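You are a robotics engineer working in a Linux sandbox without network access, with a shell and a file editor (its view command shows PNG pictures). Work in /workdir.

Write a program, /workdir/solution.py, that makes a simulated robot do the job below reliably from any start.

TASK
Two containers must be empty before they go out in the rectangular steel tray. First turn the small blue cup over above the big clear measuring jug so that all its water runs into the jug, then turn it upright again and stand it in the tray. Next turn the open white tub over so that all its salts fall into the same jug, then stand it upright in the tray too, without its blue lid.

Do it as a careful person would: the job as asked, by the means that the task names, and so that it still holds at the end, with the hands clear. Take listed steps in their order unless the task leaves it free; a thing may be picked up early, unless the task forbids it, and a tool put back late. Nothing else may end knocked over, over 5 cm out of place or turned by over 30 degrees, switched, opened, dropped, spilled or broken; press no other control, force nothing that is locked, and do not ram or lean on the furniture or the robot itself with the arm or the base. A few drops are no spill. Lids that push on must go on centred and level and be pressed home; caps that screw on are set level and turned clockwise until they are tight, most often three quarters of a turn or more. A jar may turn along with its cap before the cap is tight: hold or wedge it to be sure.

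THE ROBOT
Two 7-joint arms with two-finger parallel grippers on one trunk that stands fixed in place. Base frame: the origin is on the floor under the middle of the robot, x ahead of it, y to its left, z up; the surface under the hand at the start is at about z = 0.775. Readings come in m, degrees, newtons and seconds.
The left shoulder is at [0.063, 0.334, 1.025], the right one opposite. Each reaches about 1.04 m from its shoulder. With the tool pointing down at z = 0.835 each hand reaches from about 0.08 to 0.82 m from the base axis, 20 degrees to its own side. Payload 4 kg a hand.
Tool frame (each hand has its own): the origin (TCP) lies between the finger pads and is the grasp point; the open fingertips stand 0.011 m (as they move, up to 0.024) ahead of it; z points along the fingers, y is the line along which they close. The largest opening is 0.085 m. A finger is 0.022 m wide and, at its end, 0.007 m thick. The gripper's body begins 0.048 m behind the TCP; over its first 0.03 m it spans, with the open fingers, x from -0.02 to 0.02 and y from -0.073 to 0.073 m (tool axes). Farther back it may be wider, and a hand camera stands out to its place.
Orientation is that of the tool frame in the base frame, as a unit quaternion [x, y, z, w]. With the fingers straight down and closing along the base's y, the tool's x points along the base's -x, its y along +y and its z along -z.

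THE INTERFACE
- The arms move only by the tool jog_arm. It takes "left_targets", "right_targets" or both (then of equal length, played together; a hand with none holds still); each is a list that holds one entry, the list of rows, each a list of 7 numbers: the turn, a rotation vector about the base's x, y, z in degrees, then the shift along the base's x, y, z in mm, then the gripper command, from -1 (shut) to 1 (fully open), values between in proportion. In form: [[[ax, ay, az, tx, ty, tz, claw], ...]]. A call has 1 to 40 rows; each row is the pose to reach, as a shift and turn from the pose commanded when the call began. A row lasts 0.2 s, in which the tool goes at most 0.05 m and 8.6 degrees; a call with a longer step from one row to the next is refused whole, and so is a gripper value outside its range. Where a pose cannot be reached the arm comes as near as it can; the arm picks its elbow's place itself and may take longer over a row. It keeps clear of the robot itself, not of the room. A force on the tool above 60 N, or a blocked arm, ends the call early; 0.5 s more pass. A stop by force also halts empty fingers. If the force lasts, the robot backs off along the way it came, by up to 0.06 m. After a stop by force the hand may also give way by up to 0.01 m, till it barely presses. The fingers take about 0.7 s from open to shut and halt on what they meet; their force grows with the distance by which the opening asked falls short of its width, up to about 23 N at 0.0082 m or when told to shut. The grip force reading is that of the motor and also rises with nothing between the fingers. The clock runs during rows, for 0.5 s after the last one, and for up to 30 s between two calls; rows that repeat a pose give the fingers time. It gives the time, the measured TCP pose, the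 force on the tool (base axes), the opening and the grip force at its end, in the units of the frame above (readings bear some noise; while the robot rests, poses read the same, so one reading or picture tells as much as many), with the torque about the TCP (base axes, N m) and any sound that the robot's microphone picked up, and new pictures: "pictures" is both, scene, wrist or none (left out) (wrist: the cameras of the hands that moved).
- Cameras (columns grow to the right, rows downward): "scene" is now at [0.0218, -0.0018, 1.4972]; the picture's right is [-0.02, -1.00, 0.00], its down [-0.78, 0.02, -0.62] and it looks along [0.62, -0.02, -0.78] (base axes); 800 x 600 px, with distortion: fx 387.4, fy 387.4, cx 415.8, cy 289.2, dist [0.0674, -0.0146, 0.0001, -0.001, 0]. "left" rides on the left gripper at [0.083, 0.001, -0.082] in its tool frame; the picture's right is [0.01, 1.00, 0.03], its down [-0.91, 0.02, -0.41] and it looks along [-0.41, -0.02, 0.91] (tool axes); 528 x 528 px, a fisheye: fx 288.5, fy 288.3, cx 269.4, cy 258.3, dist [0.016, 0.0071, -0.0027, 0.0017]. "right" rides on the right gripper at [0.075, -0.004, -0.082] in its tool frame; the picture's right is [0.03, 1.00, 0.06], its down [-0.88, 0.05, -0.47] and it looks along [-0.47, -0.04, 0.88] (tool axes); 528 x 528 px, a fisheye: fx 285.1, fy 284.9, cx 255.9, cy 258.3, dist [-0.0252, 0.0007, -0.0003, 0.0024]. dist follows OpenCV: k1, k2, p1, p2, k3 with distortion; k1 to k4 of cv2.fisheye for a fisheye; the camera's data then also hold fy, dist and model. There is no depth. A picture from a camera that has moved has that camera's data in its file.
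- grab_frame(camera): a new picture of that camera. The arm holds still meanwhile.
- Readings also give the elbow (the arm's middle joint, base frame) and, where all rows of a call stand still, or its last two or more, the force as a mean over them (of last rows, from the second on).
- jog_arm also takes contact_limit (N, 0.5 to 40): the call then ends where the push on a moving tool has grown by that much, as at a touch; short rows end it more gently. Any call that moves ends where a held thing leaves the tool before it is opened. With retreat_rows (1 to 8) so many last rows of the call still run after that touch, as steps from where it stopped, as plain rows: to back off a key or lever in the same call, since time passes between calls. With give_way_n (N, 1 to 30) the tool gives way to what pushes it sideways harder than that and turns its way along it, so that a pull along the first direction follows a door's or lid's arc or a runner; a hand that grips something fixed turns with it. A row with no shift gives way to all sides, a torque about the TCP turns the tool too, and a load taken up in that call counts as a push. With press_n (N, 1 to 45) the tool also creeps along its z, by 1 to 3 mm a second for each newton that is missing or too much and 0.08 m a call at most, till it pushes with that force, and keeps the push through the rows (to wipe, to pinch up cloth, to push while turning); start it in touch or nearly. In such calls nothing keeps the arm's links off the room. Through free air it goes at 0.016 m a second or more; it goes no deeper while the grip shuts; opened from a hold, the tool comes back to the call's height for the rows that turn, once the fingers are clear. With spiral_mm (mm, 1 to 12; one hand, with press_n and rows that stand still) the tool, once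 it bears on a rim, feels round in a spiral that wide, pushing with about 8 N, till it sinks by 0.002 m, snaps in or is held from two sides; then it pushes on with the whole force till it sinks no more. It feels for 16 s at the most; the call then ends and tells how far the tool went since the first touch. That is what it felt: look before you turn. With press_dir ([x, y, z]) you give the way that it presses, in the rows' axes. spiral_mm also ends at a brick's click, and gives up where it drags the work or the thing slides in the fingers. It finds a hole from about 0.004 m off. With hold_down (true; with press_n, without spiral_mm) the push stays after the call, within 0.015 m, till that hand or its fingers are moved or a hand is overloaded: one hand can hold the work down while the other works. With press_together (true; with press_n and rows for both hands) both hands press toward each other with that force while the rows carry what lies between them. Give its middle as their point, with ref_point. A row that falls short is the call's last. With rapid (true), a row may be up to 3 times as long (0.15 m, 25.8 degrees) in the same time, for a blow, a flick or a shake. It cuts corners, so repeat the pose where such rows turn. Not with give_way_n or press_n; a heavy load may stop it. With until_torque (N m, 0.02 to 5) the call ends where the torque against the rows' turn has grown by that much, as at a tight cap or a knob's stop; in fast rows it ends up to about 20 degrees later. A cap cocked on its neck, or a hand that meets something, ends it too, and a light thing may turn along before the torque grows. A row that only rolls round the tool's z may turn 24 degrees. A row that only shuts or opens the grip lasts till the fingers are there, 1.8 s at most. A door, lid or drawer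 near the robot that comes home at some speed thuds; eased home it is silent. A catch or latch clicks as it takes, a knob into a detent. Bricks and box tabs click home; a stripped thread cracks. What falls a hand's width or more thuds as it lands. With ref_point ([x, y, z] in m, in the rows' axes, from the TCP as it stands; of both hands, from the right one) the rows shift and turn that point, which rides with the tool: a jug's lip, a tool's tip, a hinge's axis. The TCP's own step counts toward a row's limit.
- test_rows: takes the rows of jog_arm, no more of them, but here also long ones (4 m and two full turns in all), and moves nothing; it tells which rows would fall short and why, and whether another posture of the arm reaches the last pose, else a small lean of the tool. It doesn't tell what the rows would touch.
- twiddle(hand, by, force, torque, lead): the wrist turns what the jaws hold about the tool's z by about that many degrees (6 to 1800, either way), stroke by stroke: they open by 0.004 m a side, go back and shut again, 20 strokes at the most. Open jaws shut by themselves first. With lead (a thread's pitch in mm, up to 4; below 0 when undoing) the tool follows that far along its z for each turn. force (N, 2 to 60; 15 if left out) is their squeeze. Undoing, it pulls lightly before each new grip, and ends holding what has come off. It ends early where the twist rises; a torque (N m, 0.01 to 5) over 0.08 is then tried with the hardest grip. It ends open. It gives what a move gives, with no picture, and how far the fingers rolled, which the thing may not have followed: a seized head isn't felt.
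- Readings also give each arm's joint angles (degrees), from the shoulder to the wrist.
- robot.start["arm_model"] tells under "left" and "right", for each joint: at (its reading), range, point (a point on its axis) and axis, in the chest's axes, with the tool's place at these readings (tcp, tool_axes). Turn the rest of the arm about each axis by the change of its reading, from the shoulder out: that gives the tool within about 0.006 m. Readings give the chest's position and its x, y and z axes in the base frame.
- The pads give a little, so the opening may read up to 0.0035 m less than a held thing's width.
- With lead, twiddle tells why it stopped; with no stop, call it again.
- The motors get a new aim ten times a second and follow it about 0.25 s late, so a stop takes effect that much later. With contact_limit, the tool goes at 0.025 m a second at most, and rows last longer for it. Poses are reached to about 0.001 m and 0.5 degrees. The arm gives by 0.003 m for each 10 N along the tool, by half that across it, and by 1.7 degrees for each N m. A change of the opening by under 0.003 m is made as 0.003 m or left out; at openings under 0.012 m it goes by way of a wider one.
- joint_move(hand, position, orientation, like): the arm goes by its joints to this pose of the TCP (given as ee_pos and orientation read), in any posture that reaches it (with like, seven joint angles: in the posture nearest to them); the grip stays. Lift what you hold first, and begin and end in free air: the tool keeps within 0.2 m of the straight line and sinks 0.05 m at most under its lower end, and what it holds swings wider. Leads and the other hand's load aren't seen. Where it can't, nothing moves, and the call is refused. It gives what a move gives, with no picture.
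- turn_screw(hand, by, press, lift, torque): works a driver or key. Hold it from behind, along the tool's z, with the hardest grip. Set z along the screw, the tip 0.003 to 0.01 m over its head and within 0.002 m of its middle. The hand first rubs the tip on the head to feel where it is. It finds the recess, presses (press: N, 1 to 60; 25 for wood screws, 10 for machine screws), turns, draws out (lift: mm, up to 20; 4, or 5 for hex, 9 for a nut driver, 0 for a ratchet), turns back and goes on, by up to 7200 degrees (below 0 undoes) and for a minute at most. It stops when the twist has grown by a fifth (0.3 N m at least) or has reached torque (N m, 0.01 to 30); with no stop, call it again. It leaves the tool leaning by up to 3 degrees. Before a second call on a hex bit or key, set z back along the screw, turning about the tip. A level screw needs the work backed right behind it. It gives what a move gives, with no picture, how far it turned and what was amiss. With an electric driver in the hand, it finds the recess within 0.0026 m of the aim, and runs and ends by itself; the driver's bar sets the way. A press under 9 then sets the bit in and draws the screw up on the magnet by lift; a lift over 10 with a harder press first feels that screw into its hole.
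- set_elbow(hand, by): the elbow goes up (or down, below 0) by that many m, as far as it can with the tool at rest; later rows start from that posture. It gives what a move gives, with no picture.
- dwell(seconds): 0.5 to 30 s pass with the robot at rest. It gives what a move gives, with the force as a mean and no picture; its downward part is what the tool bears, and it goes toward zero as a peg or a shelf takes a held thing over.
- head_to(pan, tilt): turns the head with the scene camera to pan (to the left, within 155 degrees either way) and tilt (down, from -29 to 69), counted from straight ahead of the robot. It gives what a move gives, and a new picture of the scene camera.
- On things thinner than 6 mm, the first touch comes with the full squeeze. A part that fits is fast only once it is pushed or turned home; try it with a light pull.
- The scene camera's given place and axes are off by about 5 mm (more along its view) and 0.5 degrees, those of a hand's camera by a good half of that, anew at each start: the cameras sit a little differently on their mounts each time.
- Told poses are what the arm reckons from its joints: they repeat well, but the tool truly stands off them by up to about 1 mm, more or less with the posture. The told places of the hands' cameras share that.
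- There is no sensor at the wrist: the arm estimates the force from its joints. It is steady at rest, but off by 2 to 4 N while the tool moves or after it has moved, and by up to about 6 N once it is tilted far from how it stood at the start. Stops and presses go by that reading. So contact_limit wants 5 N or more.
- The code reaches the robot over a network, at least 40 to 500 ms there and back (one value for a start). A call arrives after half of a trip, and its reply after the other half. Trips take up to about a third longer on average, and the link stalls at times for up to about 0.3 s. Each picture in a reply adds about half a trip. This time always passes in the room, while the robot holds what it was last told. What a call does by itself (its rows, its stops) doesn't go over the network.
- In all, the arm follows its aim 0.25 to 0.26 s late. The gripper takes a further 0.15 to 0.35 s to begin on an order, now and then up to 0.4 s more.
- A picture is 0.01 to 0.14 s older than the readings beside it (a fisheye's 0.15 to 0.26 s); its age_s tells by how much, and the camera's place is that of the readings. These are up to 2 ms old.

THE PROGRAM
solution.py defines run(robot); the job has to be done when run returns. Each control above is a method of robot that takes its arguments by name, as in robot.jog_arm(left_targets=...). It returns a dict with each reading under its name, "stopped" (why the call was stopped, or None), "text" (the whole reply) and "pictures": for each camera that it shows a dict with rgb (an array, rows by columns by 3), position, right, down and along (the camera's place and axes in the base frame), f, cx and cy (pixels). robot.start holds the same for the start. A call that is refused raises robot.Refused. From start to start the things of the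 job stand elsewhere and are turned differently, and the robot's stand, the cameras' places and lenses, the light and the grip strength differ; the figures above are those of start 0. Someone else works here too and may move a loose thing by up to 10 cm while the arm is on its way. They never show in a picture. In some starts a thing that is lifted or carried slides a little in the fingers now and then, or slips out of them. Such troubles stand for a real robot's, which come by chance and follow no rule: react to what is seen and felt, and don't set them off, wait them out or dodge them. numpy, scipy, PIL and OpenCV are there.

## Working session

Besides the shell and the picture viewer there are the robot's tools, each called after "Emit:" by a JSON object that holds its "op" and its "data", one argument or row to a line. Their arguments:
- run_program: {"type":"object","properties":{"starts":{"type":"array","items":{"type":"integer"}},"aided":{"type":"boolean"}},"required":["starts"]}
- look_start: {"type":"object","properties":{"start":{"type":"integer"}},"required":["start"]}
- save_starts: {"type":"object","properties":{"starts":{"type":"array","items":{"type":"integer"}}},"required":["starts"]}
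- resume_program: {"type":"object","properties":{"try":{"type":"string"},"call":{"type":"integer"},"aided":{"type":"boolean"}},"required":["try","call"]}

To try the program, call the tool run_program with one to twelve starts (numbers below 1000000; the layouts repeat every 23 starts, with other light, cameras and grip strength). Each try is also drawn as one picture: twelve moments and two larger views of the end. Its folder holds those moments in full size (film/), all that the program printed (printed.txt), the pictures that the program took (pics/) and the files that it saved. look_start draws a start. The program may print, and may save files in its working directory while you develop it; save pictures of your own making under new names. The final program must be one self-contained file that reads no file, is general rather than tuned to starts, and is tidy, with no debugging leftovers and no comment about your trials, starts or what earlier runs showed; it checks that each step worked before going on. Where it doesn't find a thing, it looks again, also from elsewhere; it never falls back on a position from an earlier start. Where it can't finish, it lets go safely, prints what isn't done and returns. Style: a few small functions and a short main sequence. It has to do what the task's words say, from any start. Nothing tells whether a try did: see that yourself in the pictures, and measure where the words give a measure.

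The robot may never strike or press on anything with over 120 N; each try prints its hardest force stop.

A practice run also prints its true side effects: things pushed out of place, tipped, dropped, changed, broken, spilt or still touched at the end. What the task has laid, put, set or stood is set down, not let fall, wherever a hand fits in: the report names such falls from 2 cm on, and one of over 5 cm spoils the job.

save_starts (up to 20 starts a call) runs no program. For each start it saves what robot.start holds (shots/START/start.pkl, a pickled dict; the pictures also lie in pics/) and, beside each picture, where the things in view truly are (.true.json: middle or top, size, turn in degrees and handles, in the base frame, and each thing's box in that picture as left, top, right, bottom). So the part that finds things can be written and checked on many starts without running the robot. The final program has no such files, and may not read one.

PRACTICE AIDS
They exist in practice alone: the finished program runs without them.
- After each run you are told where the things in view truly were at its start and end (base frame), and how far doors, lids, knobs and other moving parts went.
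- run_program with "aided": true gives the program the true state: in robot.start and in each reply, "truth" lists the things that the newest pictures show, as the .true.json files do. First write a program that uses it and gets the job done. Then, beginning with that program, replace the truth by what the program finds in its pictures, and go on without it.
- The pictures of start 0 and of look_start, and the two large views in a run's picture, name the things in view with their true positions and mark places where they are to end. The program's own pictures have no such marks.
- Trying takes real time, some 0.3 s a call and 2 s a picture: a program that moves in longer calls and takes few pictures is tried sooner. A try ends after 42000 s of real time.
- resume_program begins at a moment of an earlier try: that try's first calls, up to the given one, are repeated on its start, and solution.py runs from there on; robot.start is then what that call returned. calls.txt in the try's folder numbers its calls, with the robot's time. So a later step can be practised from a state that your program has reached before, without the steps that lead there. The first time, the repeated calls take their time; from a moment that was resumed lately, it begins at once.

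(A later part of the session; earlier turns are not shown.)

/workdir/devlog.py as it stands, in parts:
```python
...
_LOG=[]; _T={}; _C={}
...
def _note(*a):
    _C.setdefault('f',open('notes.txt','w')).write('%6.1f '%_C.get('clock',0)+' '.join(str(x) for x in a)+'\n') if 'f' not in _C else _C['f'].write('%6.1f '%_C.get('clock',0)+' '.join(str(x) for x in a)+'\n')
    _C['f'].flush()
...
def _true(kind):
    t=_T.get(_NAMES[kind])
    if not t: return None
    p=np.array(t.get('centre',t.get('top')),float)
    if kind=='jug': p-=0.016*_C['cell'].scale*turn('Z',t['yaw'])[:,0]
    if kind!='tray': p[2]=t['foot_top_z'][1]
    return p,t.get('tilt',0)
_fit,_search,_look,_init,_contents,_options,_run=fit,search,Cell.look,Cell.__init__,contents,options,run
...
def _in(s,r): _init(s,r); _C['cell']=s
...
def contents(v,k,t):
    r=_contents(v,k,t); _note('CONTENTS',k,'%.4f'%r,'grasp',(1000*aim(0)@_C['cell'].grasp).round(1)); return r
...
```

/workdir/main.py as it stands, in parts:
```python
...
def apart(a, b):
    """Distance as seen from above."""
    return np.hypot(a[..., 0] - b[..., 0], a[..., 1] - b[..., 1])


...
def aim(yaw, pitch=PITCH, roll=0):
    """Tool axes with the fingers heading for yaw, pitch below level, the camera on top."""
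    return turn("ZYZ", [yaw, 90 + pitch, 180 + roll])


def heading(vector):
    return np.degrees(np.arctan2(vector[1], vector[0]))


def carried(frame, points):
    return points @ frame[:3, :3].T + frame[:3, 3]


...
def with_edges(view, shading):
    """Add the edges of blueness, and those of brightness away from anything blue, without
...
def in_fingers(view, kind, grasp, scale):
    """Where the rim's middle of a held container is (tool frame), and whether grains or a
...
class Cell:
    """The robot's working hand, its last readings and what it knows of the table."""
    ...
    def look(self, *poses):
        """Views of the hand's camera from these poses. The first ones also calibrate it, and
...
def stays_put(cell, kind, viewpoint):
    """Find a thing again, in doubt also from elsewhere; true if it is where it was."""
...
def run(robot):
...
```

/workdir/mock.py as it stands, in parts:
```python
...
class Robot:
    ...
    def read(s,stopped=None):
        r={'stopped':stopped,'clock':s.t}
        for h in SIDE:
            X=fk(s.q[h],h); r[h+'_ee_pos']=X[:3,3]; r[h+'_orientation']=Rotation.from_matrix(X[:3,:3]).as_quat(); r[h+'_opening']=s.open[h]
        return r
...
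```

```bash
cd /workdir && sed -n 420,1000p main.py
```

```text
    """Poses that tip a container forward and to a side, its lip low over the jug's middle.
    The less steeply the fingers may point down on the way, the farther the arm reaches."""
    ahead, left, up = aim(0)
    for tilt in np.linspace(6, OVER, 25):
        forward = (sindg(steepest) - cosdg(tilt) * sindg(PITCH)) / (sindg(tilt) * cosdg(PITCH))
        forward = min(forward, 0.9)
        outward = forward * ahead + side * np.sqrt(1 - forward ** 2) * left
        x, y, z = sindg(tilt) * outward - cosdg(tilt) * up
        axes = aim(0, np.degrees(np.arcsin(z)), heading([-x, y]))
        lip = grasp + radius * outward
        stream = lip + 0.01 * (cosdg(tilt) * outward + sindg(tilt) * up)
        balls = np.vstack([hand_balls(2 * radius), [*lip, 0], [*lip - height * up, 0.01]])
        x, y, z = axes @ (balls[:, :3] - stream).T
        past_jug = (np.hypot(x, y) - balls[:, 3] - 0.11).clip(0)
        yield pose((0.012 + balls[:, 3] - z - 2 * past_jug).max() * UP - axes @ stream, axes)


def taking(cell, kind):
    return Step(kind, 0, [upright(cell.grasp, (0.02, 0.16), (0, 0.055), (0, 0))])


def pouring(cell, kind):
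    radius, height = SHAPE[kind].radius * cell.scale, SHAPE[kind].height * cell.scale
    looks = upright(cell.grasp, (0.14, height + 0.055), (0.11, height + 0.03))
    return Step("jug", 0, [
        [*looks, *turning_over(cell.grasp, radius, height, SIDE[cell.hand], steepest)]
        for steepest in (90, 60, 52, PITCH)])


def standing(cell, kind):
    """The cup goes to the tray's end nearer the jug, and the second container opposite."""
    others = [other for other in cell.emptied if other != kind and in_tray(cell, other)]
    end = -on_tray(cell, others[0])[0] if others else on_tray(cell, "jug")[0]
    z = (SHAPE[kind].height - SHAPE["tray"].height + TRAY_FLOOR) * cell.scale
    down = upright(cell.grasp, (0, z + 0.06), (0, z - 0.008))
    return Step("tray", np.copysign(HOLD[kind].slot, end), [
        [pose([-back, 0, 0.17], aim(0, pitch)), pose([-0.8 * back, 0, 0.11], aim(0, pitch)), *down]
        for back, pitch in ((0.1, 75), (0.15, PITCH))])


def on_tray(cell, kind):
    """Where a thing is along and across the tray, at scale 1."""
    tray = cell.things["tray"]
    return ((cell.things[kind] - tray)[:3] @ turn("Z", tray[4]))[:2] / cell.scale


def in_tray(cell, kind):
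    return all(abs(on_tray(cell, kind)) + SHAPE[kind].radius < SHAPE["tray"][:2])


def place_of(cell, step):
    thing = cell.things[step.kind]
    return thing[:3] + step.along * cell.scale * turn("Z", thing[4])[:, 0]


def posture(hand, way):
    """The wrist's distance from the shoulder and its three angles, with the elbow on top."""
    arm = (way[:, :3, 3] - WRIST * way[:, :3, 2] - shoulder(hand)).T
    reach = np.linalg.norm(arm, axis=0)
    bent = (FOREARM ** 2 + reach ** 2 - UPPER_ARM ** 2) / (2 * FOREARM * reach)
    slope = np.degrees(np.arccos(arm[2] / reach) + np.arccos(bent.clip(-1, 1)))
    forearm = turn("ZY", np.column_stack([heading(arm), slope]))
    wrist = Rotation.from_matrix(forearm.transpose(0, 2, 1) @ way[:, :3, :3])
    twist, bend, roll = wrist.as_euler("ZYZ", degrees=True).T
    return reach, (SIDE[hand] * twist - 90) % 360 - 270, bend, (SIDE[hand] * roll - 90) % 360 - 90


def strain(cell, way, opening, spared):
    """Grows as a way nears the end of the arm's reach, the wall on the right or a thing, and
    as it takes the wrist toward its stops or toward straight, where it may flip."""
    balls = hand_balls(opening)
    centres = np.array([carried(frame, balls[:, :3]) for frame in way])
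    reach, twist, bend, roll = posture(cell.hand, way)
    awkward = np.array([(abs(twist + 85).max() - 40) / 70, (35 - bend.min()) / 40,
                        (bend.max() - 105) / 40, (roll.max() - 130) / 60]).clip(0, 1)
    room = [(0.735 - reach.max()) / 0.07, (reach.min() - 0.25) / 0.1,
            (centres[..., 1].min() + 0.58) / 0.1]
    for kind in SHAPE.keys() - spared:
        thing = cell.things[kind]
        beside = apart(centres[:, :, None], rim(kind, thing, n=24)).min(2)
        gap = np.hypot(beside, (centres[..., 2] - thing[2]).clip(0)) - balls[:, 3]
        room.append(gap.min() / (0.07 if kind == "jug" else 0.02))
    return awkward @ awkward + sum(max(1 - part, 0) ** 2 + 10 * (part < 0) for part in room)


def options(cell, kind, step):
    """The step's ways at all headings, each with its cost, the easiest first."""
    place, side, found = place_of(cell, step), SIDE[cell.hand], []
    opening = OPEN if step.kind == kind else 2 * SHAPE[kind].radius * cell.scale
    easiest = heading(place - shoulder(cell.hand)) - side * 35
    for (rank, way), yaw in product(enumerate(step.ways), np.arange(-126, 31, 6) * side):
        way = pose([0, 0, 0], turn("Z", yaw)) @ way
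        cost = strain(cell, pose(place) @ way, opening, {kind, step.kind})
        found.append((cost + 0.1 * rank + ((yaw - easiest) / 100) ** 2, way))
    return sorted(found, key=itemgetter(0))


def overhead(cell, goal):
    """The way to a goal, higher than the jug."""
    return [raised(frame, cell.things["jug"][2] + 0.1) for frame in (cell.tool, goal)] + [goal]


def set_out(cell, kind, step):
    """Go to the beginning of the easiest way that the arm can follow, and give that way."""
    place = pose(place_of(cell, step))
    for cost, way in options(cell, kind, step)[:20]:
        lead = overhead(cell, place @ way[0])
        if cost < 10 and cell.reaches(lead):
            cell.move(*lead)
            cell.lift_elbow()
            if cell.reaches(place @ way[1:]):
                return way
    cell.failures[cell.hand] += 1
    raise Trouble(f"the {cell.hand} hand can't get at the {step.kind}")


# ----------------------------------------------------------------- the job

def survey(cell, attempt):
    """Look over the table with both hands, from other places at each attempt."""
    views, shift = [], 0.04 * np.sin(attempt * np.array([1.3, 2.6, 0]))
    stops = (0.58, 0.13, 25, 70), (0.62, 0.32, 10, 70), (0.34, 0.14, 45, 80), (0.33, 0.34, 25, 80)
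    for cell.hand in SIDE:
        cell.park()
    for cell.hand, side in SIDE.items():
        views += cell.look(cell.tool, *(pose([x, side * y, 1.1] + shift, aim(-side * yaw, pitch))
                                        for x, y, yaw, pitch in stops))
        cell.park()
    if len(cell.things) < len(SHAPE):
        cell.things, cell.table = {}, table_height(views)
        cell.scale = cell.table / TABLE_HEIGHT
    for kind, shape in SHAPE.items():
        anywhere = np.array([0.55, 0, cell.table + shape.height * cell.scale, cell.scale, 0])
        thing = search(views, kind, anywhere, 0.58)
        if thing is not None:
            cell.things[kind] = thing
        elif kind not in cell.things:
            raise Trouble(f"the {kind} is not seen standing on the table")


def stays_put(cell, kind, viewpoint):
    """Find a thing again, in doubt also from elsewhere; true if it is where it was."""
    old = cell.things[kind]
    new = search(cell.look(viewpoint), kind, old, 0.13)
    if new is None or apart(new, old) > 0.012:
        high = raised(viewpoint, cell.things["jug"][2] + 0.12)
        around = [high @ pose([0.02, y, -0.06]) for y in (0.07, -0.07)]
        new = search(cell.look(high, *around, high)[1:], kind, old, 0.15)
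    if new is None:
        raise Trouble(f"the {kind} is no longer seen")
    if kind == "tray":
        for rider in filter(lambda other: in_tray(cell, other), cell.emptied):
            cell.things[rider][:2] += (new - old)[:2]
    cell.things[kind] = new
    return apart(new, old) <= 0.012


def approach(cell, kind, plan):
    """Close in on a step's thing till it and the grasp are seen to stay put; gives the way."""
    for _ in range(5):
        step, planned = plan(cell, kind), cell.grasp
        way = set_out(cell, kind, step)
        if all(stays_put(cell, step.kind, pose(place_of(cell, step)) @ way[i])
               and np.linalg.norm(planned - cell.grasp) < 0.006 for i in (0, 1, 1)):
            return pose(place_of(cell, step)) @ way @ pose(planned - cell.grasp)
    raise Trouble(f"the {step.kind} does not stay put")


def choose_hand(cell, kind):
    """Go on with the hand that has the easier work with a container."""
    plans = {taking: 4, standing: 1} | ({} if kind in cell.emptied else {pouring: 2})
    last, cost = cell.hand, {}
    for cell.hand in SIDE:
        cost[cell.hand] = 5 * cell.failures[cell.hand] + 0.5 * (cell.hand != last) + sum(
            weight * options(cell, kind, plan(cell, kind))[0][0] for plan, weight in plans.items())
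    cell.hand, easier = last, min(cost, key=cost.get)
    if easier != last:
        cell.park()
        cell.hand = easier
    cell.unpark()


def take(cell, kind):
    cell.grasp = best_grasp(kind)
    choose_hand(cell, kind)
    *_, above, around = approach(cell, kind, taking)
    cell.move(above)
    cell.lower(around, 0.004)
    cell.grip(2 * SHAPE[kind].radius * cell.scale - HOLD[kind].squeeze)
    cell.held = kind
    cell.look(cell.tool)
    cell.home = cell.tool @ pose(cell.grasp)


def release(cell):
    """Open the fingers just enough to draw them up past what stands between them."""
    cell.held = cell.home = None
    cell.grip(cell.opening + 0.014)
    cell.move(pose(0.05 * UP) @ cell.tool, step=0.015)
    cell.asked = OPEN


def let_go(cell):
    """Free the hand; a container that it still holds is stood back where it was taken."""
    if cell.gripping and cell.home is not None:
        down = pose(-0.008 * UP) @ cell.home @ pose(-cell.grasp)
        cell.move(*overhead(cell, pose(0.07 * UP) @ down))
        cell.lower(down, 0.04)
    release(cell)


def pour(cell, kind):
    """Turn the held container over above the jug, till it looks empty. One that has slid far
    in the fingers is first put down and taken anew."""
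    for _ in range(4):
        _, start, *tipping = approach(cell, kind, pouring)
        if np.linalg.norm(cell.grasp - best_grasp(kind)) > 0.017:
            let_go(cell)
            take(cell, kind)
            continue
        cell.move(tipping[0], step=0.025)
        cell.move(*tipping[1:], rapid=True)
        cell.robot.dwell(seconds=1.5)
        cell.move(*tipping[::-1], rapid=True)
        cell.look(start)
        if not cell.full:
            cell.emptied.append(kind)
            return
    raise Trouble(f"the {kind} is not empty yet")


def stand_in_tray(cell, kind):
    viewpoint, _, above, down = approach(cell, kind, standing)
    cell.move(above)
    cell.lower(down, 0.02)
    cell.things[kind][:2] = carried(cell.tool, cell.grasp)[:2]
    cell.things[kind][2] = cell.table + (TRAY_FLOOR + SHAPE[kind].height) * cell.scale
    release(cell)
    for placed in cell.emptied:
        stays_put(cell, placed, viewpoint)
        if not in_tray(cell, placed):
            raise Trouble(f"the {placed} does not stand in the tray")


def left_to_do(cell):
    return [kind for kind in HOLD if kind not in cell.emptied or not in_tray(cell, kind)]


def run(robot):
    cell = Cell(robot)
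    for attempt in range(5):
        try:
            if cell.held:
                let_go(cell)
            survey(cell, attempt)
            for kind in left_to_do(cell):
                take(cell, kind)
                if kind not in cell.emptied:
                    pour(cell, kind)
                stand_in_tray(cell, kind)
            cell.rise()
            return
        except (Trouble, robot.Refused) as trouble:
            print(f"Attempt {attempt + 1} ended: {trouble}")
            with suppress(Trouble, robot.Refused):
                let_go(cell)
                cell.rise()
    for kind in left_to_do(cell):
        print(f"Not done: the {kind} is not", "in the tray" if kind in cell.emptied else "emptied")
```

```bash
cd /workdir && cat devlog.py && cat nv.sh && cat dl.py && ls
```

```text
# ---- development logging (not part of the final program)
import pickle as _pk, time as _tm, traceback as _tb
_LOG=[]; _T={}; _C={}
_NAMES={'cup':'blue dosing cup','tub':'salts tub','jug':'measuring jug','tray':'dressing tray'}
def _note(*a):
    _C.setdefault('f',open('notes.txt','w')).write('%6.1f '%_C.get('clock',0)+' '.join(str(x) for x in a)+'\n') if 'f' not in _C else _C['f'].write('%6.1f '%_C.get('clock',0)+' '.join(str(x) for x in a)+'\n')
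    _C['f'].flush()
class _Proxy:
    def __init__(s,r): s._r=r; s.start=r.start; s.Refused=r.Refused; s._n=0; s._truth(r.start)
    def _truth(s,r):
        for t in (r.get('truth') or [])[::-1]:
            if t['name']!='dressing tray' or 'top' in t: _T[t['name']]=t
    def __getattr__(s,name):
        f=getattr(s._r,name)
        def call(**kw):
            s._n+=1; _C['n']=s._n
            r=f(**kw); s._truth(r); _C['clock']=r.get('clock',_C.get('clock',0))
            if name=='test_rows': _note('test',r['text'][:230].replace('\n',' | '))
            elif name!='grab_frame':
                h=_C['cell'].hand; snd=[l for l in r['text'].split('\n') if 'sound' in l or 'heard' in l]
                n=len(kw.get(h+'_targets',[[]])[0])
                _note('#%d'%s._n,name,h,n,r[h+'_ee_pos'],[int(q) for q in r[h+'_joint angles']],'E',np.round(r[h+'_elbow'],2).tolist(),r[h+'_opening'],r[h+'_grip_force'],r[h+'_contact_force'],(r['stopped'] or '')[:100],*snd)
            return r
        return call
def _true(kind):
    t=_T.get(_NAMES[kind])
    if not t: return None
    p=np.array(t.get('centre',t.get('top')),float)
    if kind=='jug': p-=0.016*_C['cell'].scale*turn('Z',t['yaw'])[:,0]
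    if kind!='tray': p[2]=t['foot_top_z'][1]
    return p,t.get('tilt',0)
_fit,_search,_look,_init,_contents,_options,_run=fit,search,Cell.look,Cell.__init__,contents,options,run
def fit(*a,**k):
    r=_fit(*a,**k); _C.setdefault('fits',[]).append(r); return r
def search(views,kind,guess,within,deep=False):
    _C['fits']=[]; r=_search(views,kind,guess,within,deep); F=_C['fits']
    q,b=max(F,key=itemgetter(0)); q2=max([f[0] for f in F if apart(f[1],b)>.012],default=0); t=_true(kind)
    _note('SEARCH',kind,'deep'*deep,[v['id'] for v in views],'%.2f/%.2f'%(q,q2),'NONE'*(r is None),b.round(3),'moved',(1000*(b-guess)[:3]).round(1),*(['err',(1000*(b[:3]-t[0])).round(1),'tilt',t[1]] if t else []))
    _LOG.append(('search',[v['id'] for v in views],kind,guess.copy(),within,deep,b.copy(),q,t))
    return r
def _lk(s,*p,**k):
    V=_look(s,*p,**k)
    for v in V:
        v['id']=_C['id']=_C.get('id',-1)+1
        w={a:b for a,b in v.items() if a not in('grey','blue','rgb')}
        w['png']=cv2.imencode('.png',v['rgb'])[1]; w['clear']=np.packbits(v['grey'][...,2]>0)
        _LOG.append(('view',w,s.hand,s.held,dict(_T)))
    return V
def _in(s,r): _init(s,r); _C['cell']=s
Cell.look,Cell.__init__=_lk,_in
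def contents(v,k,t):
    r=_contents(v,k,t); _note('CONTENTS',k,'%.4f'%r,'grasp',(1000*aim(0)@_C['cell'].grasp).round(1)); return r
def options(cell,hand,kind,step):
    r=_options(cell,hand,kind,step); _note('OPTIONS',hand,kind,step.kind,[('%.2f'%c,int(round(heading(w[0][:3,2])))) for c,w in r[:3]]); return r
def run(robot):
    try: _run(_Proxy(robot))
    except Exception: print(_tb.format_exc()[-900:])
    finally: _pk.dump(_LOG,open('log.pkl','wb'))
#!/bin/bash
# nv.sh run t0 t1 [pattern]
awk -v a=$2 -v b=$3 '$1>=a && $1<=b' runs/$1/notes.txt | grep -E "${4:-.}" | grep -vE ' (left|right) [12] \[|every row' | sed 's/jog_arm //; s/, /,/g; s/  */ /g; s/SEARCH //; s/\[ /[/g' | cut -c1-200
import pickle,glob,re
from main import *
class Log:
    def __init__(s,f):
        s.st=int(re.search(r'start(\d+)',f)[1]); L=pickle.load(open(f,'rb')); s.raw={e[1]['id']:e for e in L if e[0]=='view'}
        s.searches=[e[1:] for e in L if e[0]=='search']; s.c={}
    def view(s,i,mask=True):
        if (i,mask) not in s.c:
            w=dict(s.raw[i][1]); w['rgb']=cv2.imdecode(w['png'],1); v=with_edges(w,.7 if s.raw[i][3] else 0)
            if mask: v['clear']=np.unpackbits(w['clear']).reshape(528,528).astype(np.float32)
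            v['T']=s.raw[i][4]; v['held']=s.raw[i][3]; v['hand']=s.raw[i][2]; s.c[i,mask]=v
        return s.c[i,mask]
def runs(pat):
    for f in sorted(glob.glob('runs/%s/log.pkl'%pat)): yield Log(f)
def crop(v,t,half,n=200):
    im=sample(v['rgb'],project(v,level_grid(t[:3],n,2*half/n)))[...,::-1].astype(float)
    return (im*230/max(1,np.percentile(im,98))).clip(0,255).astype(np.uint8).copy()
def dots(im,kind,t,c,half,n=200,col=(0,0,255)):
    for p in (rim(kind,t)[::10]-c[:3])/half*n/2+n/2: cv2.circle(im,(int(round(p[1])),int(round(p[0]))),1,col,-1)
    return im
E.pkl
R.npy
a.txt
agree0.7.pkl
agree0.pkl
b.txt
base.py
cam.py
data.py
devlog.py
dl.py
drops.py
exp2.py
exp3.py
exp4.py
fk.py
gs.py
held.py
lay.py
layouts.pkl
m1.py
m2.py
main.py
main_old.py
main_v1.py
mb.py
mock.py
mont.py
nv.sh
pics
prep.py
runs
shots
solution.py
start0
t1.py
t10.py
t11.py
t12.py
t13.py
t14.py
t15.py
t16.py
t17.py
t18.py
t19.py
t2.py
t20.py
t21.py
t22.py
t23.py
t24.py
t25.py
t26.py
t27.py
t28.py
t29.py
t3.py
t30.py
t31.py
t4.py
t5.py
t6.py
t7.py
t8.py
t9.py
trace0.pkl
truth.py
v
v1.py
vis.py
```

```bash
cd /workdir && python - <<'E'
s=open('main.py').read()
s=s.replace('''def stays_put(cell, kind, viewpoint):''','''def stays_put(cell, kind, viewpoint, within=0.13):''')
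s=s.replace('''new = search(cell.look(viewpoint), kind, old, 0.13)''','''new = search(cell.look(viewpoint), kind, old, within)''')
s=s.replace('''kind, old, 0.15)''','''kind, old, within + 0.02)''')
s=s.replace('''        stays_put(cell, placed, viewpoint)
''','''        stays_put(cell, placed, viewpoint, within=0.06)
''')
open('main.py','w').write(s)
d=open('devlog.py').read()
d=d.replace("_fit,_search,_look,_init,_contents,_options,_run=fit,search,Cell.look,Cell.__init__,contents,options,run","_fit,_search,_look,_init,_fingers,_options,_run,_edges=fit,search,Cell.look,Cell.__init__,in_fingers,options,run,with_edges")
a=d.index("def search(views"); b=d.index("def _in(s,r)")
d=d[:a]+'''def with_edges(view,shading):
    v=_edges(view,shading); v['id']=_C['id']=_C.get('id',-1)+1; v['T']=dict(_T); _C.setdefault('V',[]).append(v); return v
def search(views,kind,guess,within,deep=False):
    _C['fits']=[]; r=_search(views,kind,guess,within,deep); F=_C['fits']
    q,b=max(F,key=itemgetter(0))
    if r is not None: q,b=[f for f in F if f[1] is r][0]
    q2=max([f[0] for f in F if apart(f[1],b)>.012],default=0); t=_true(kind); _C['q']=q,q2
    if not deep:
        _note('SEARCH',kind,[v['id'] for v in views],'%.2f/%.2f'%(q,q2),'NONE'*(r is None),b.round(3),'moved',(1000*(b-guess)[:3]).round(1),*(['err',(1000*(b[:3]-t[0])).round(1),'tilt',t[1]] if t else []))
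        _LOG.append(('search',[v['id'] for v in views],kind,guess.copy(),within,deep,b.copy(),q,t))
    return r
def _lk(s,*p,**k):
    _C['V']=[]; held=s.held
    try: return _look(s,*p,**k)
    finally:
        for v in _C['V']:
            w={a:b for a,b in v.items() if a not in('grey','blue','rgb','clear','T')}
            w['png']=cv2.imencode('.png',v['rgb'])[1]; w['clear']=np.packbits(v['clear']>0)
            _LOG.append(('view',w,s.hand,held,v['T']))
'''+d[b:]
a=d.index("def contents("); b=d.index("def run(robot)")
d=d[:a]+'''def in_fingers(v,k,grasp,scale):
    try: g,full=_fingers(v,k,grasp,scale)
    except Trouble: _note('HOLD',k,v['id'],'%.2f/%.2f'%_C['q'],'NONE'); raise
    t=_true(k)
    _note('HOLD',k,v['id'],'%.2f/%.2f'%_C['q'],'FULL' if full else 'empty','grasp',(1000*aim(0)@g).round(1),*(['err',(1000*(carried(v['tool'],g)-t[0])).round(1),'tilt',t[1]] if t else [])); return g,full
def options(cell,kind,step):
    r=_options(cell,kind,step); _note('OPTIONS',cell.hand,kind,step.kind,[('%.2f'%c,int(round(heading(w[0][:3,2])))) for c,w in r[:3]]); return r
'''+d[b:]
d=d.replace("def _note(*a):\n","def _note(*a):\n    a=(*a,'@%d'%(_tm.time()-_C.setdefault('t0',_tm.time())))\n")
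open('devlog.py','w').write(d)
E
cat main.py devlog.py > solution.py; cat mock.py | head -80; cat m1.py
```

```text
import sys,pickle,main,time
from fk import *
PARK=[33,-12,44,81,-18,85,50]
def ik(q,G,h):
    lim=0
    for it in range(6):
        X,J,P=fkj(q,h); sp,sh=change(X,G); e=np.r_[sh,np.radians(sp)]
        if np.linalg.norm(sh)<.0004 and np.linalg.norm(sp)<.1: break
        e*=.5 if it==0 else 1
        for _ in range(2):
            dq=np.degrees(J.T@np.linalg.solve(J@J.T+1e-4*np.eye(6),e)); bad=((q<=LO)&(dq<0))|((q>=HI)&(dq>0))
            if not bad.any(): break
            J=J*~bad
        q=np.clip(q+dq*min(1,20/abs(dq).max()),LO,HI)
    return q,X,P,np.linalg.norm(sh)<.003 and np.linalg.norm(sp)<2
class Robot:
    class Refused(Exception): pass
    def __init__(s,T,z,sc,rng,jit=0,verbose=False):
        s.T={k:v.copy() for k,v in T.items()}; s.z,s.s,s.rng,s.v=z,sc,rng,verbose
        s.q={h:np.array(PARK,float) for h in SIDE}; s.open=dict.fromkeys(SIDE,.085); s.t=0; s.held=None; s.trace=[]; s.tests=0; s.fails=0; s.short=0
        s.start=s.read(); s.hook=None
    def read(s,stopped=None):
        r={'stopped':stopped,'clock':s.t}
        for h in SIDE:
            X=fk(s.q[h],h); r[h+'_ee_pos']=X[:3,3]; r[h+'_orientation']=Rotation.from_matrix(X[:3,:3]).as_quat(); r[h+'_opening']=s.open[h]
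        return r
    def way(s,kw):
        h='left' if 'left_targets' in kw else 'right'; X=fk(s.q[h],h); R=np.array(kw[h+'_targets'][0]); assert len(R)<=40
        return h,X,R,[pose(X[:3,3]+r[3:6]/1000,Rotation.from_rotvec(r[:3],degrees=True).as_matrix()@X[:3,:3]) for r in R]
    def test_rows(s,**kw):
        h,X,R,W=s.way(kw); q=s.q[h]; s.tests+=1
        for G in glide([X,*W],.05,10):
            q,X,P,ok=ik(q,G,h)
            if not ok: s.fails+=1; s.v and s.fails<3 and print('x FAIL 99',G[:3,3].round(2),ypr(G),q.round().astype(int)); return {'text':'would fall short'}
        return {'text':'ok'}
    def jog_arm(s,**kw):
        h,X,R,W=s.way(kw); a=(R[-1,6]+1)/2*.085
        for G in W:
            s.q[h],X,P,ok=ik(s.q[h],G,h); s.short+=not ok; s.trace.append((h,s.q[h],X,P,s.open[h],s.held,kw.get('rapid')))
            if s.held: s.T[s.held][:3]=carried(X,s.g)
            if s.hook and (why:=s.hook(s,h,X)): s.open[h]=a; return s.read(why)
            if s.held and 'contact_limit' in kw and s.T[s.held][2]<s.z+(SHAPE[s.held].height+.003)*s.s: break
        s.t+=.2*len(W)+.7; s.open[h]=a
        for k in HOLD:
            d=2*SHAPE[k].radius*s.s-.002
            if np.linalg.norm(s.T[k][:3]-X[:3,3])<.035:
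                if a<d: s.open[h]=d; s.held=k; s.g=carried(np.linalg.inv(X),s.T[k][:3])
                else: s.held=None
        if s.v: print('%.0f'%s.t,h,len(W),X[:3,3].round(2),ypr(X),s.q[h].round().astype(int),P[3].round(2),s.held)
        return s.read()
    def joint_move(s,hand,**kw): s.q[hand]=np.array(PARK,float); s.t+=4; return s.read()
    def set_elbow(s,hand,by): s.q[hand]=elbow_up(s.q[hand],hand); s.t+=2; return s.read()
    def dwell(s,seconds): s.t+=seconds+.5; return s.read()
    def grab_frame(s,camera): s.t+=.7; return {'pictures':{camera:{'position':np.zeros(3)}}}
def play(R):
    main.with_edges=lambda v,k:v; main.mount_error=lambda v:np.zeros(3); main.unhidden=lambda *a:0; main.table_height=lambda v:R.z
    main.search=lambda V,k,g,w,deep=False: np.r_[R.T[k][:2],g[2:4],R.T[k][4]] if apart(R.T[k],g)<w else None
    main.in_fingers=lambda v,k,g,sc:(R.g.copy(),False)
    main.run(R)
def report(st,R):
    Q=np.array([t[1] for t in R.trace]); P=np.array([t[3] for t in R.trace]); rap=np.array([bool(t[6]) for t in R.trace])
    lim=((Q<=LO+.5)|(Q>=HI-.5)).sum(0); J=R.T['jug']
    arm=np.concatenate([P[:,3]*(1-a)+P[:,5]*a for a in np.linspace(0,1,5)])
    gap=(np.hypot((apart(arm,J)-.07).clip(0),(arm[:,2]-J[2]).clip(0))-.05).min()
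    hands=''.join(t[0][0] for k in HOLD for t in [next((t for t in R.trace if t[5]==k),'--')])
    same=[a[0]==b[0] for a,b in zip(R.trace,R.trace[1:])]
    print(st,hands,'t%.0f fail%d short%d'%(R.t,R.fails,R.short),'lim',{i+1:int(n) for i,n in enumerate(lim) if n},'elbow z%.2f y%.2f..%.2f'%(P[:,3,2].min(),P[:,3,1].min(),P[:,3,1].max()),'jug%.2f'%gap,'pour q6 %d'%(Q[rap,5].min() if rap.any() else 0),flush=True)
if __name__=='__main__':
    Ls=pickle.load(open('layouts.pkl','rb')); seed=int(sys.argv[1]); out={}
    for st in ([int(a) for a in sys.argv[2:]] or range(23)):
        T,z,sc=Ls[st]; rng=np.random.default_rng(seed*100+st); R=Robot(T,z,z/.775,rng,verbose=len(sys.argv)==3)
        for k in R.T: R.T[k][2]=z+SHAPE[k].height*R.s
        if seed:
            k=rng.choice(list(T))
            while 1:
                a=rng.uniform(0,360); R.T[k][:2]=T[k][:2]+.09*np.array([cosdg(a),sindg(a)])
                if R.T[k][0]>min(T[k][0],.24) and all(apart(R.T[k],T[o])>SHAPE[k].length+SHAPE[o].length+.02 for o in T if o!=k): break
        play(R); report(st,R); out[st]=R.trace
    pickle.dump(out,open('trace%d.pkl'%seed,'wb'))
from mb import *
_o=main.options
def op(cell,kind,step):
    r=_o(cell,kind,step)
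    if 'o' in sys.argv[1]: print('x opt 99',cell.hand,kind,step.kind,[('%.1f'%c,int(round(heading(w[0][:3,2])))) for c,w in r[:3]])
    return r
main.options=op
for a in sys.argv[2:]:
    R=make(*map(int,a.split('/')),'v' in sys.argv[1]); print(a,'x 99 z%.2f'%R.z,*['%s %.2f %.2f'%(k,*R.T[k][:2]) for k in R.T]); play(R); report(a,R)
```

```bash
cd /workdir && cat > dry.py <<'E'

_move=Cell.move
def _dry(s,*g,**k):
    if not k.get('rapid'): _move(s,*g,**k)
Cell.move=_dry
_f2=in_fingers
def in_fingers(*a): return _f2(*a)[0],False
_l2=left_to_do
def left_to_do(cell): return [k for k in _l2(cell) if k=='cup']
E
cat main.py devlog.py dry.py > solution.py; python -c "import solution"
```

```text
(no output)
```

Emit:
{"op": "run_program", "data": {
  "starts": [78],
  "aided": true
}}

```text
start 78: the program ran to its end; ended at 115 s after 71 calls; force stops 0; side effects: none; picture: runs/013_start78/film.png
truly, at the start (base frame, m): blue dosing cup middle [0.343, -0.137, 0.73], turned -107.0 degrees; measuring jug middle [0.615, 0.008, 0.779], turned 57.0 degrees; dressing tray top [0.289, 0.299, 0.712], turned 12.0 degrees; salts tub middle [0.233, -0.13, 0.736], turned 33.0 degrees; dressing tray middle [0.289, 0.299, 0.728], turned 12.0 degrees; steel gallipot middle [0.494, 0.256, 0.726], turned 172.0 degrees; Sunday lid middle [0.544, 0.159, 0.732], turned to -0.0 degrees (shut 0.0, open 125.0)
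truly, at the end (base frame, m): blue dosing cup middle [0.337, 0.308, 0.733], turned -84.0 degrees; measuring jug middle [0.615, 0.008, 0.779], turned 57.0 degrees; dressing tray top [0.291, 0.3, 0.712], turned 11.0 degrees; salts tub middle [0.233, -0.13, 0.736], turned 33.0 degrees; dressing tray middle [0.291, 0.3, 0.728], turned 11.0 degrees; teaspoon middle [0.521, 0.448, 0.716], turned -115.0 degrees
truly, parts that move: Sunday lid turns from 0 (shut) to 125 (open) degrees: -0 at the start, -0 to -0 on the way, -0 at the end; Saturday lid turns from 0 (shut) to 125 (open) degrees: -0 at the start, -0 to -0 on the way, -0 at the end; Friday lid turns from 0 (shut) to 125 (open) degrees: -0 at the start, -0 to -0 on the way, -0 at the end; Thursday lid turns from 0 (shut) to 125 (open) degrees: -0 at the start, -0 to -0 on the way, -0 at the end; Wednesday lid turns from 0 (shut) to 125 (open) degrees: -0 at the start, -0 to -0 on the way, -0 at the end; Tuesday lid turns from 0 (shut) to 125 (open) degrees: -0 at the start, -0 to -0 on the way, -0 at the end; Monday lid turns from 0 (shut) to 125 (open) degrees: -0 at the start, -0 to -0 on the way, -0 at the end; hand gel pump bottle pump slides from 0 (shut) to 13 (open) mm: -0 at the start, -0 to -0 on the way, -0 at the end
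```

```bash
cd /workdir; cat runs/013_start78/printed.txt; ./nv.sh 013_start78 30 200 | cut -c1-190
```

```text
 32.3 #16 left 9 [0.58,0.1299,1.1001] [40,20,31,77,-16,66,16] E [0.18,0.24,1.42] 0.0853 0.1 [-1.1,0.2,0.9] @38
 34.8 #18 left 6 [0.6202,0.3209,1.1004] [23,21,37,76,-21,68,24] E [0.21,0.27,1.41] 0.0853 0.1 [-0.7,-0.1,1.0] @43
 38.0 #20 left 10 [0.3391,0.1393,1.1] [49,-4,15,101,0,72,11] E [0.04,0.36,1.44] 0.0853 0.0 [-0.8,0.8,1.0] @48
 40.5 #22 left 7 [0.3309,0.3404,1.1002] [38,-16,33,108,5,76,18] E [-0.03,0.41,1.43] 0.0853 0.0 [-0.3,0.7,0.5] @52
 43.7 #24 joint_move left 0 [0.4203,0.33,1.2799] [33,-12,44,81,-18,85,49] E [-0.01,0.38,1.44] 0.0853 0.1 [-0.9,0.4,0.4] @57
 43.7 cup [0,1,2,3,4,5,6,7,8,9] 0.56/0.16 [0.344 -0.135 0.753 0.919 0. ] moved [-205.8 -135.1 0. ] err [1.2 1.9 3.3] tilt 0 @60
 43.7 tub [0,1,2,3,4,5,6,7,8,9] 0.28/0.11 [0.234 -0.129 0.767 0.919 0. ] moved [-316. -129. 0.] err [1. 1. 3.7] tilt 0 @60
 43.7 jug [0,1,2,3,4,5,6,7,8,9] 0.24/0.04 [0.607 -0.004 0.853 0.919 0. ] moved [57. -3.8 0. ] err [-0. 0.5 3.6] tilt 0 @61
 43.7 tray [0,1,2,3,4,5,6,7,8,9] 0.26/0.17 [0.29 0.298 0.751 0.919 12.036] moved [-260.1 297.7 0. ] err [0.9 -1.3 38.6] tilt 0 @62
 43.7 OPTIONS right cup cup [('0.67',120),('0.68',114),('0.69',126)] @62
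 43.7 OPTIONS right cup tray [('0.10',108),('0.11',102),('0.11',114)] @62
 43.7 OPTIONS right cup jug [('0.13',72),('0.13',78),('0.14',66)] @62
 43.7 OPTIONS left cup cup [('0.16',-120),('0.16',-126),('0.18',-114)] @62
 43.7 OPTIONS left cup tray [('1.09',-96),('1.09',-96),('1.11',-102)] @62
 43.7 OPTIONS left cup jug [('0.13',-72),('0.13',-78),('0.14',-66)] @62
 51.5 #25 left 10 [0.5597,0.0998,1.0997] [38,13,32,93,-37,53,58] E [0.14,0.27,1.43] 0.0853 0.0 [-0.6,0.7,1.2] @70
 51.5 OPTIONS left cup cup [('0.16',-120),('0.16',-126),('0.18',-114)] @70
 55.2 #27 left 13 [0.3593,-0.1081,0.9036] [35,38,7,98,-60,61,129] E [0.28,0.18,1.35] 0.0853 0.0 [-0.5,-0.2,1.5] @75
 56.2 #28 set_elbow left 0 [0.3592,-0.1082,0.904] [35,38,7,98,-60,61,129] E [0.28,0.18,1.35] 0.0853 0.0 [-0.6,-0.2,1.4] @76
 57.6 cup [10] 0.83/0.11 [0.343 -0.137 0.753 0.919 0. ] moved [-0.7 -1.4 0. ] err [0.5 0.5 3.3] tilt 0 @80
 59.6 #32 left 4 [0.348,-0.1275,0.7978] [36,50,4,100,-69,52,142] E [0.33,0.14,1.29] 0.0853 0.0 [-0.7,0.3,1.9] @82
 59.6 cup [11] 0.72/0.12 [0.343 -0.137 0.753 0.919 0. ] moved [-0.7 -0.2 0. ] err [-0.2 0.3 3.3] tilt 0 @83
 61.3 cup [12] 0.72/0.11 [0.343 -0.137 0.753 0.919 0. ] moved [0.3 -0.3 0. ] err [0.1 0. 3.3] tilt 0 @86
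 66.9 #37 left 16 [0.3486,-0.1279,0.7429] [35,57,2,99,-73,50,148] E [0.35,0.13,1.25] 0.0853 0.0 [-0.9,0.8,3.1] @93
 70.7 HOLD cup 13 0.74/0.00 FULL grasp [10.9 -0.1 3.9] err [0.2 -0.1 -2.5] tilt 0 @102
 70.7 OPTIONS left cup jug [('0.13',-72),('0.13',-78),('0.14',-66)] @102
 75.8 #42 left 17 [0.5605,0.1395,0.9447] [13,31,22,106,-71,59,124] E [0.28,0.29,1.38] 0.0392 16.9 [-0.9,0.7,0.7] @120
 77.4 #43 set_elbow left 0 [0.5604,0.1394,0.9447] [0,30,4,105,-64,52,120] E [0.27,0.33,1.39] 0.0392 17.3 [-0.4,0.4,0.4] @125
 78.8 HOLD cup 14 0.69/0.00 FULL grasp [13.6 -0.2 6.4] err [0.4 -1.6 -5.2] tilt 4 @129
 78.8 jug [14] 0.25/0.05 [0.605 -0.002 0.853 0.919 0. ] moved [-1.7 1.7 0. ] err [-1.7 2.2 3.6] tilt 0 @129
 80.6 HOLD cup 15 0.71/0.00 FULL grasp [13.9 -0.2 5.5] err [0.5 -1.3 -5.9] tilt 4 @137
 80.6 jug [15] 0.20/0.07 [0.605 -0.003 0.853 0.919 0. ] moved [-0.5 -0.4 0. ] err [-2.2 1.8 3.6] tilt 0 @137
 82.5 HOLD cup 16 0.75/0.00 FULL grasp [13.9 -0.3 5.5] err [0. -1.9 -4.9] tilt 4 @142
 82.5 jug [16] 0.19/0.05 [0.605 -0.002 0.853 0.919 0. ] moved [-0.1 0.3 0. ] err [-2.4 2.1 3.6] tilt 0 @143
 84.9 #51 left 5 [0.5765,0.0324,0.9131] [16,35,4,98,-62,41,101] E [0.29,0.27,1.37] 0.0392 16.8 [-0.4,0.3,0.1] @151
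 87.2 #52 dwell left 0 [0.5766,0.0326,0.9132] [16,35,4,98,-62,41,101] E [0.29,0.27,1.37] 0.0392 17.4 [-0.4,0.4,0.2] @166
 88.7 #53 left 4 [0.5673,0.1152,0.9185] [1,33,1,105,-67,47,121] E [0.29,0.33,1.38] 0.0392 16.8 [-0.9,0.2,1.0] @176
 88.7 HOLD cup 17 0.71/0.00 FULL grasp [13.5 -0.1 5.6] err [0.5 -1.6 -5. ] tilt 4 @178
 88.7 OPTIONS left cup tray [('1.07',-96),('1.07',-96),('1.08',-90)] @178
 93.3 #56 left 14 [0.352,0.4572,0.9202] [-38,36,14,99,-29,87,162] E [0.25,0.49,1.36] 0.0392 16.9 [-2.4,0.1,2.1] @195
 94.4 #57 set_elbow left 0 [0.3521,0.4569,0.9202] [-38,36,14,99,-29,87,162] E [0.25,0.49,1.36] 0.0392 17.0 [-2.1,0.2,2.0] @197
 95.8 HOLD cup 18 0.83/0.00 FULL grasp [13.6 -0.3 5.5] err [-0.6 -1.4 -5.2] tilt 4 @201
 95.8 tray [18] 0.22/0.16 [0.29 0.297 0.751 0.919 11.474] moved [-0.2 -1.1 0. ] err [0.7 -2.4 38.6] tilt 0 @201
 97.9 #61 left 3 [0.3489,0.425,0.8601] [-37,40,11,107,-32,75,165] E [0.27,0.5,1.34] 0.0392 16.9 [0.1,0.7,2.0] @204
 97.9 HOLD cup 19 0.82/0.00 FULL grasp [13.2 -0.1 6. ] err [-0.5 -1.2 -5. ] tilt 4 @206
 97.9 tray [19] 0.19/0.11 [0.289 0.298 0.751 0.919 11.552] moved [-0.3 1. 0. ] err [0.4 -1.4 38.6] tilt 0 @206
 99.9 HOLD cup 20 0.80/0.00 FULL grasp [13.6 -0.4 5.6] err [-0.1 -1.2 -5. ] tilt 4 @211
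 99.9 tray [20] 0.18/0.13 [0.289 0.298 0.751 0.919 11.594] moved [-0.3 -0. 0. ] err [0.1 -1.4 38.6] tilt 0 @211
 102.3 #65 left 4 [0.3382,0.3208,0.8123] [-39,43,-6,121,-36,53,162] E [0.28,0.52,1.33] 0.0392 16.9 [-0.5,0.4,0.8] @220
 107.4 #66 left 20 [0.3374,0.3204,0.7448] [-49,56,-19,121,-28,38,157] E [0.28,0.6,1.26] 0.0392 16.3 [-1.0,-0.7,3.0] stopped in row 20 (left hand): the force on the tool changed by as much as
 110.7 #68 left 5 [0.3373,0.3206,0.7952] [-49,47,-20,122,-27,45,153] E [0.26,0.57,1.31] 0.0528 0.1 [-0.9,0.7,0.6] @250
 112.6 #69 left 6 [0.3516,0.4568,0.9202] [-57,37,-15,99,-18,80,147] E [0.19,0.55,1.36] 0.0848 0.0 [-1.9,0.5,2.8] @253
 112.6 cup [21] 0.61/0.14 [0.338 0.311 0.757 0.919 0. ] moved [2.1 3.6 0. ] err [0.6 2.5 4. ] tilt 0 @255
 115.0 #71 left 6 [0.3518,0.4563,1.1002] [-59,24,-17,83,-22,106,136] E [0.14,0.48,1.41] 0.0848 0.0 [-1.4,0.5,2.3] @257
```

```bash
cd /workdir && cat main.py devlog.py > solution.py; python -c "import solution"
```

```text
(no output)
```

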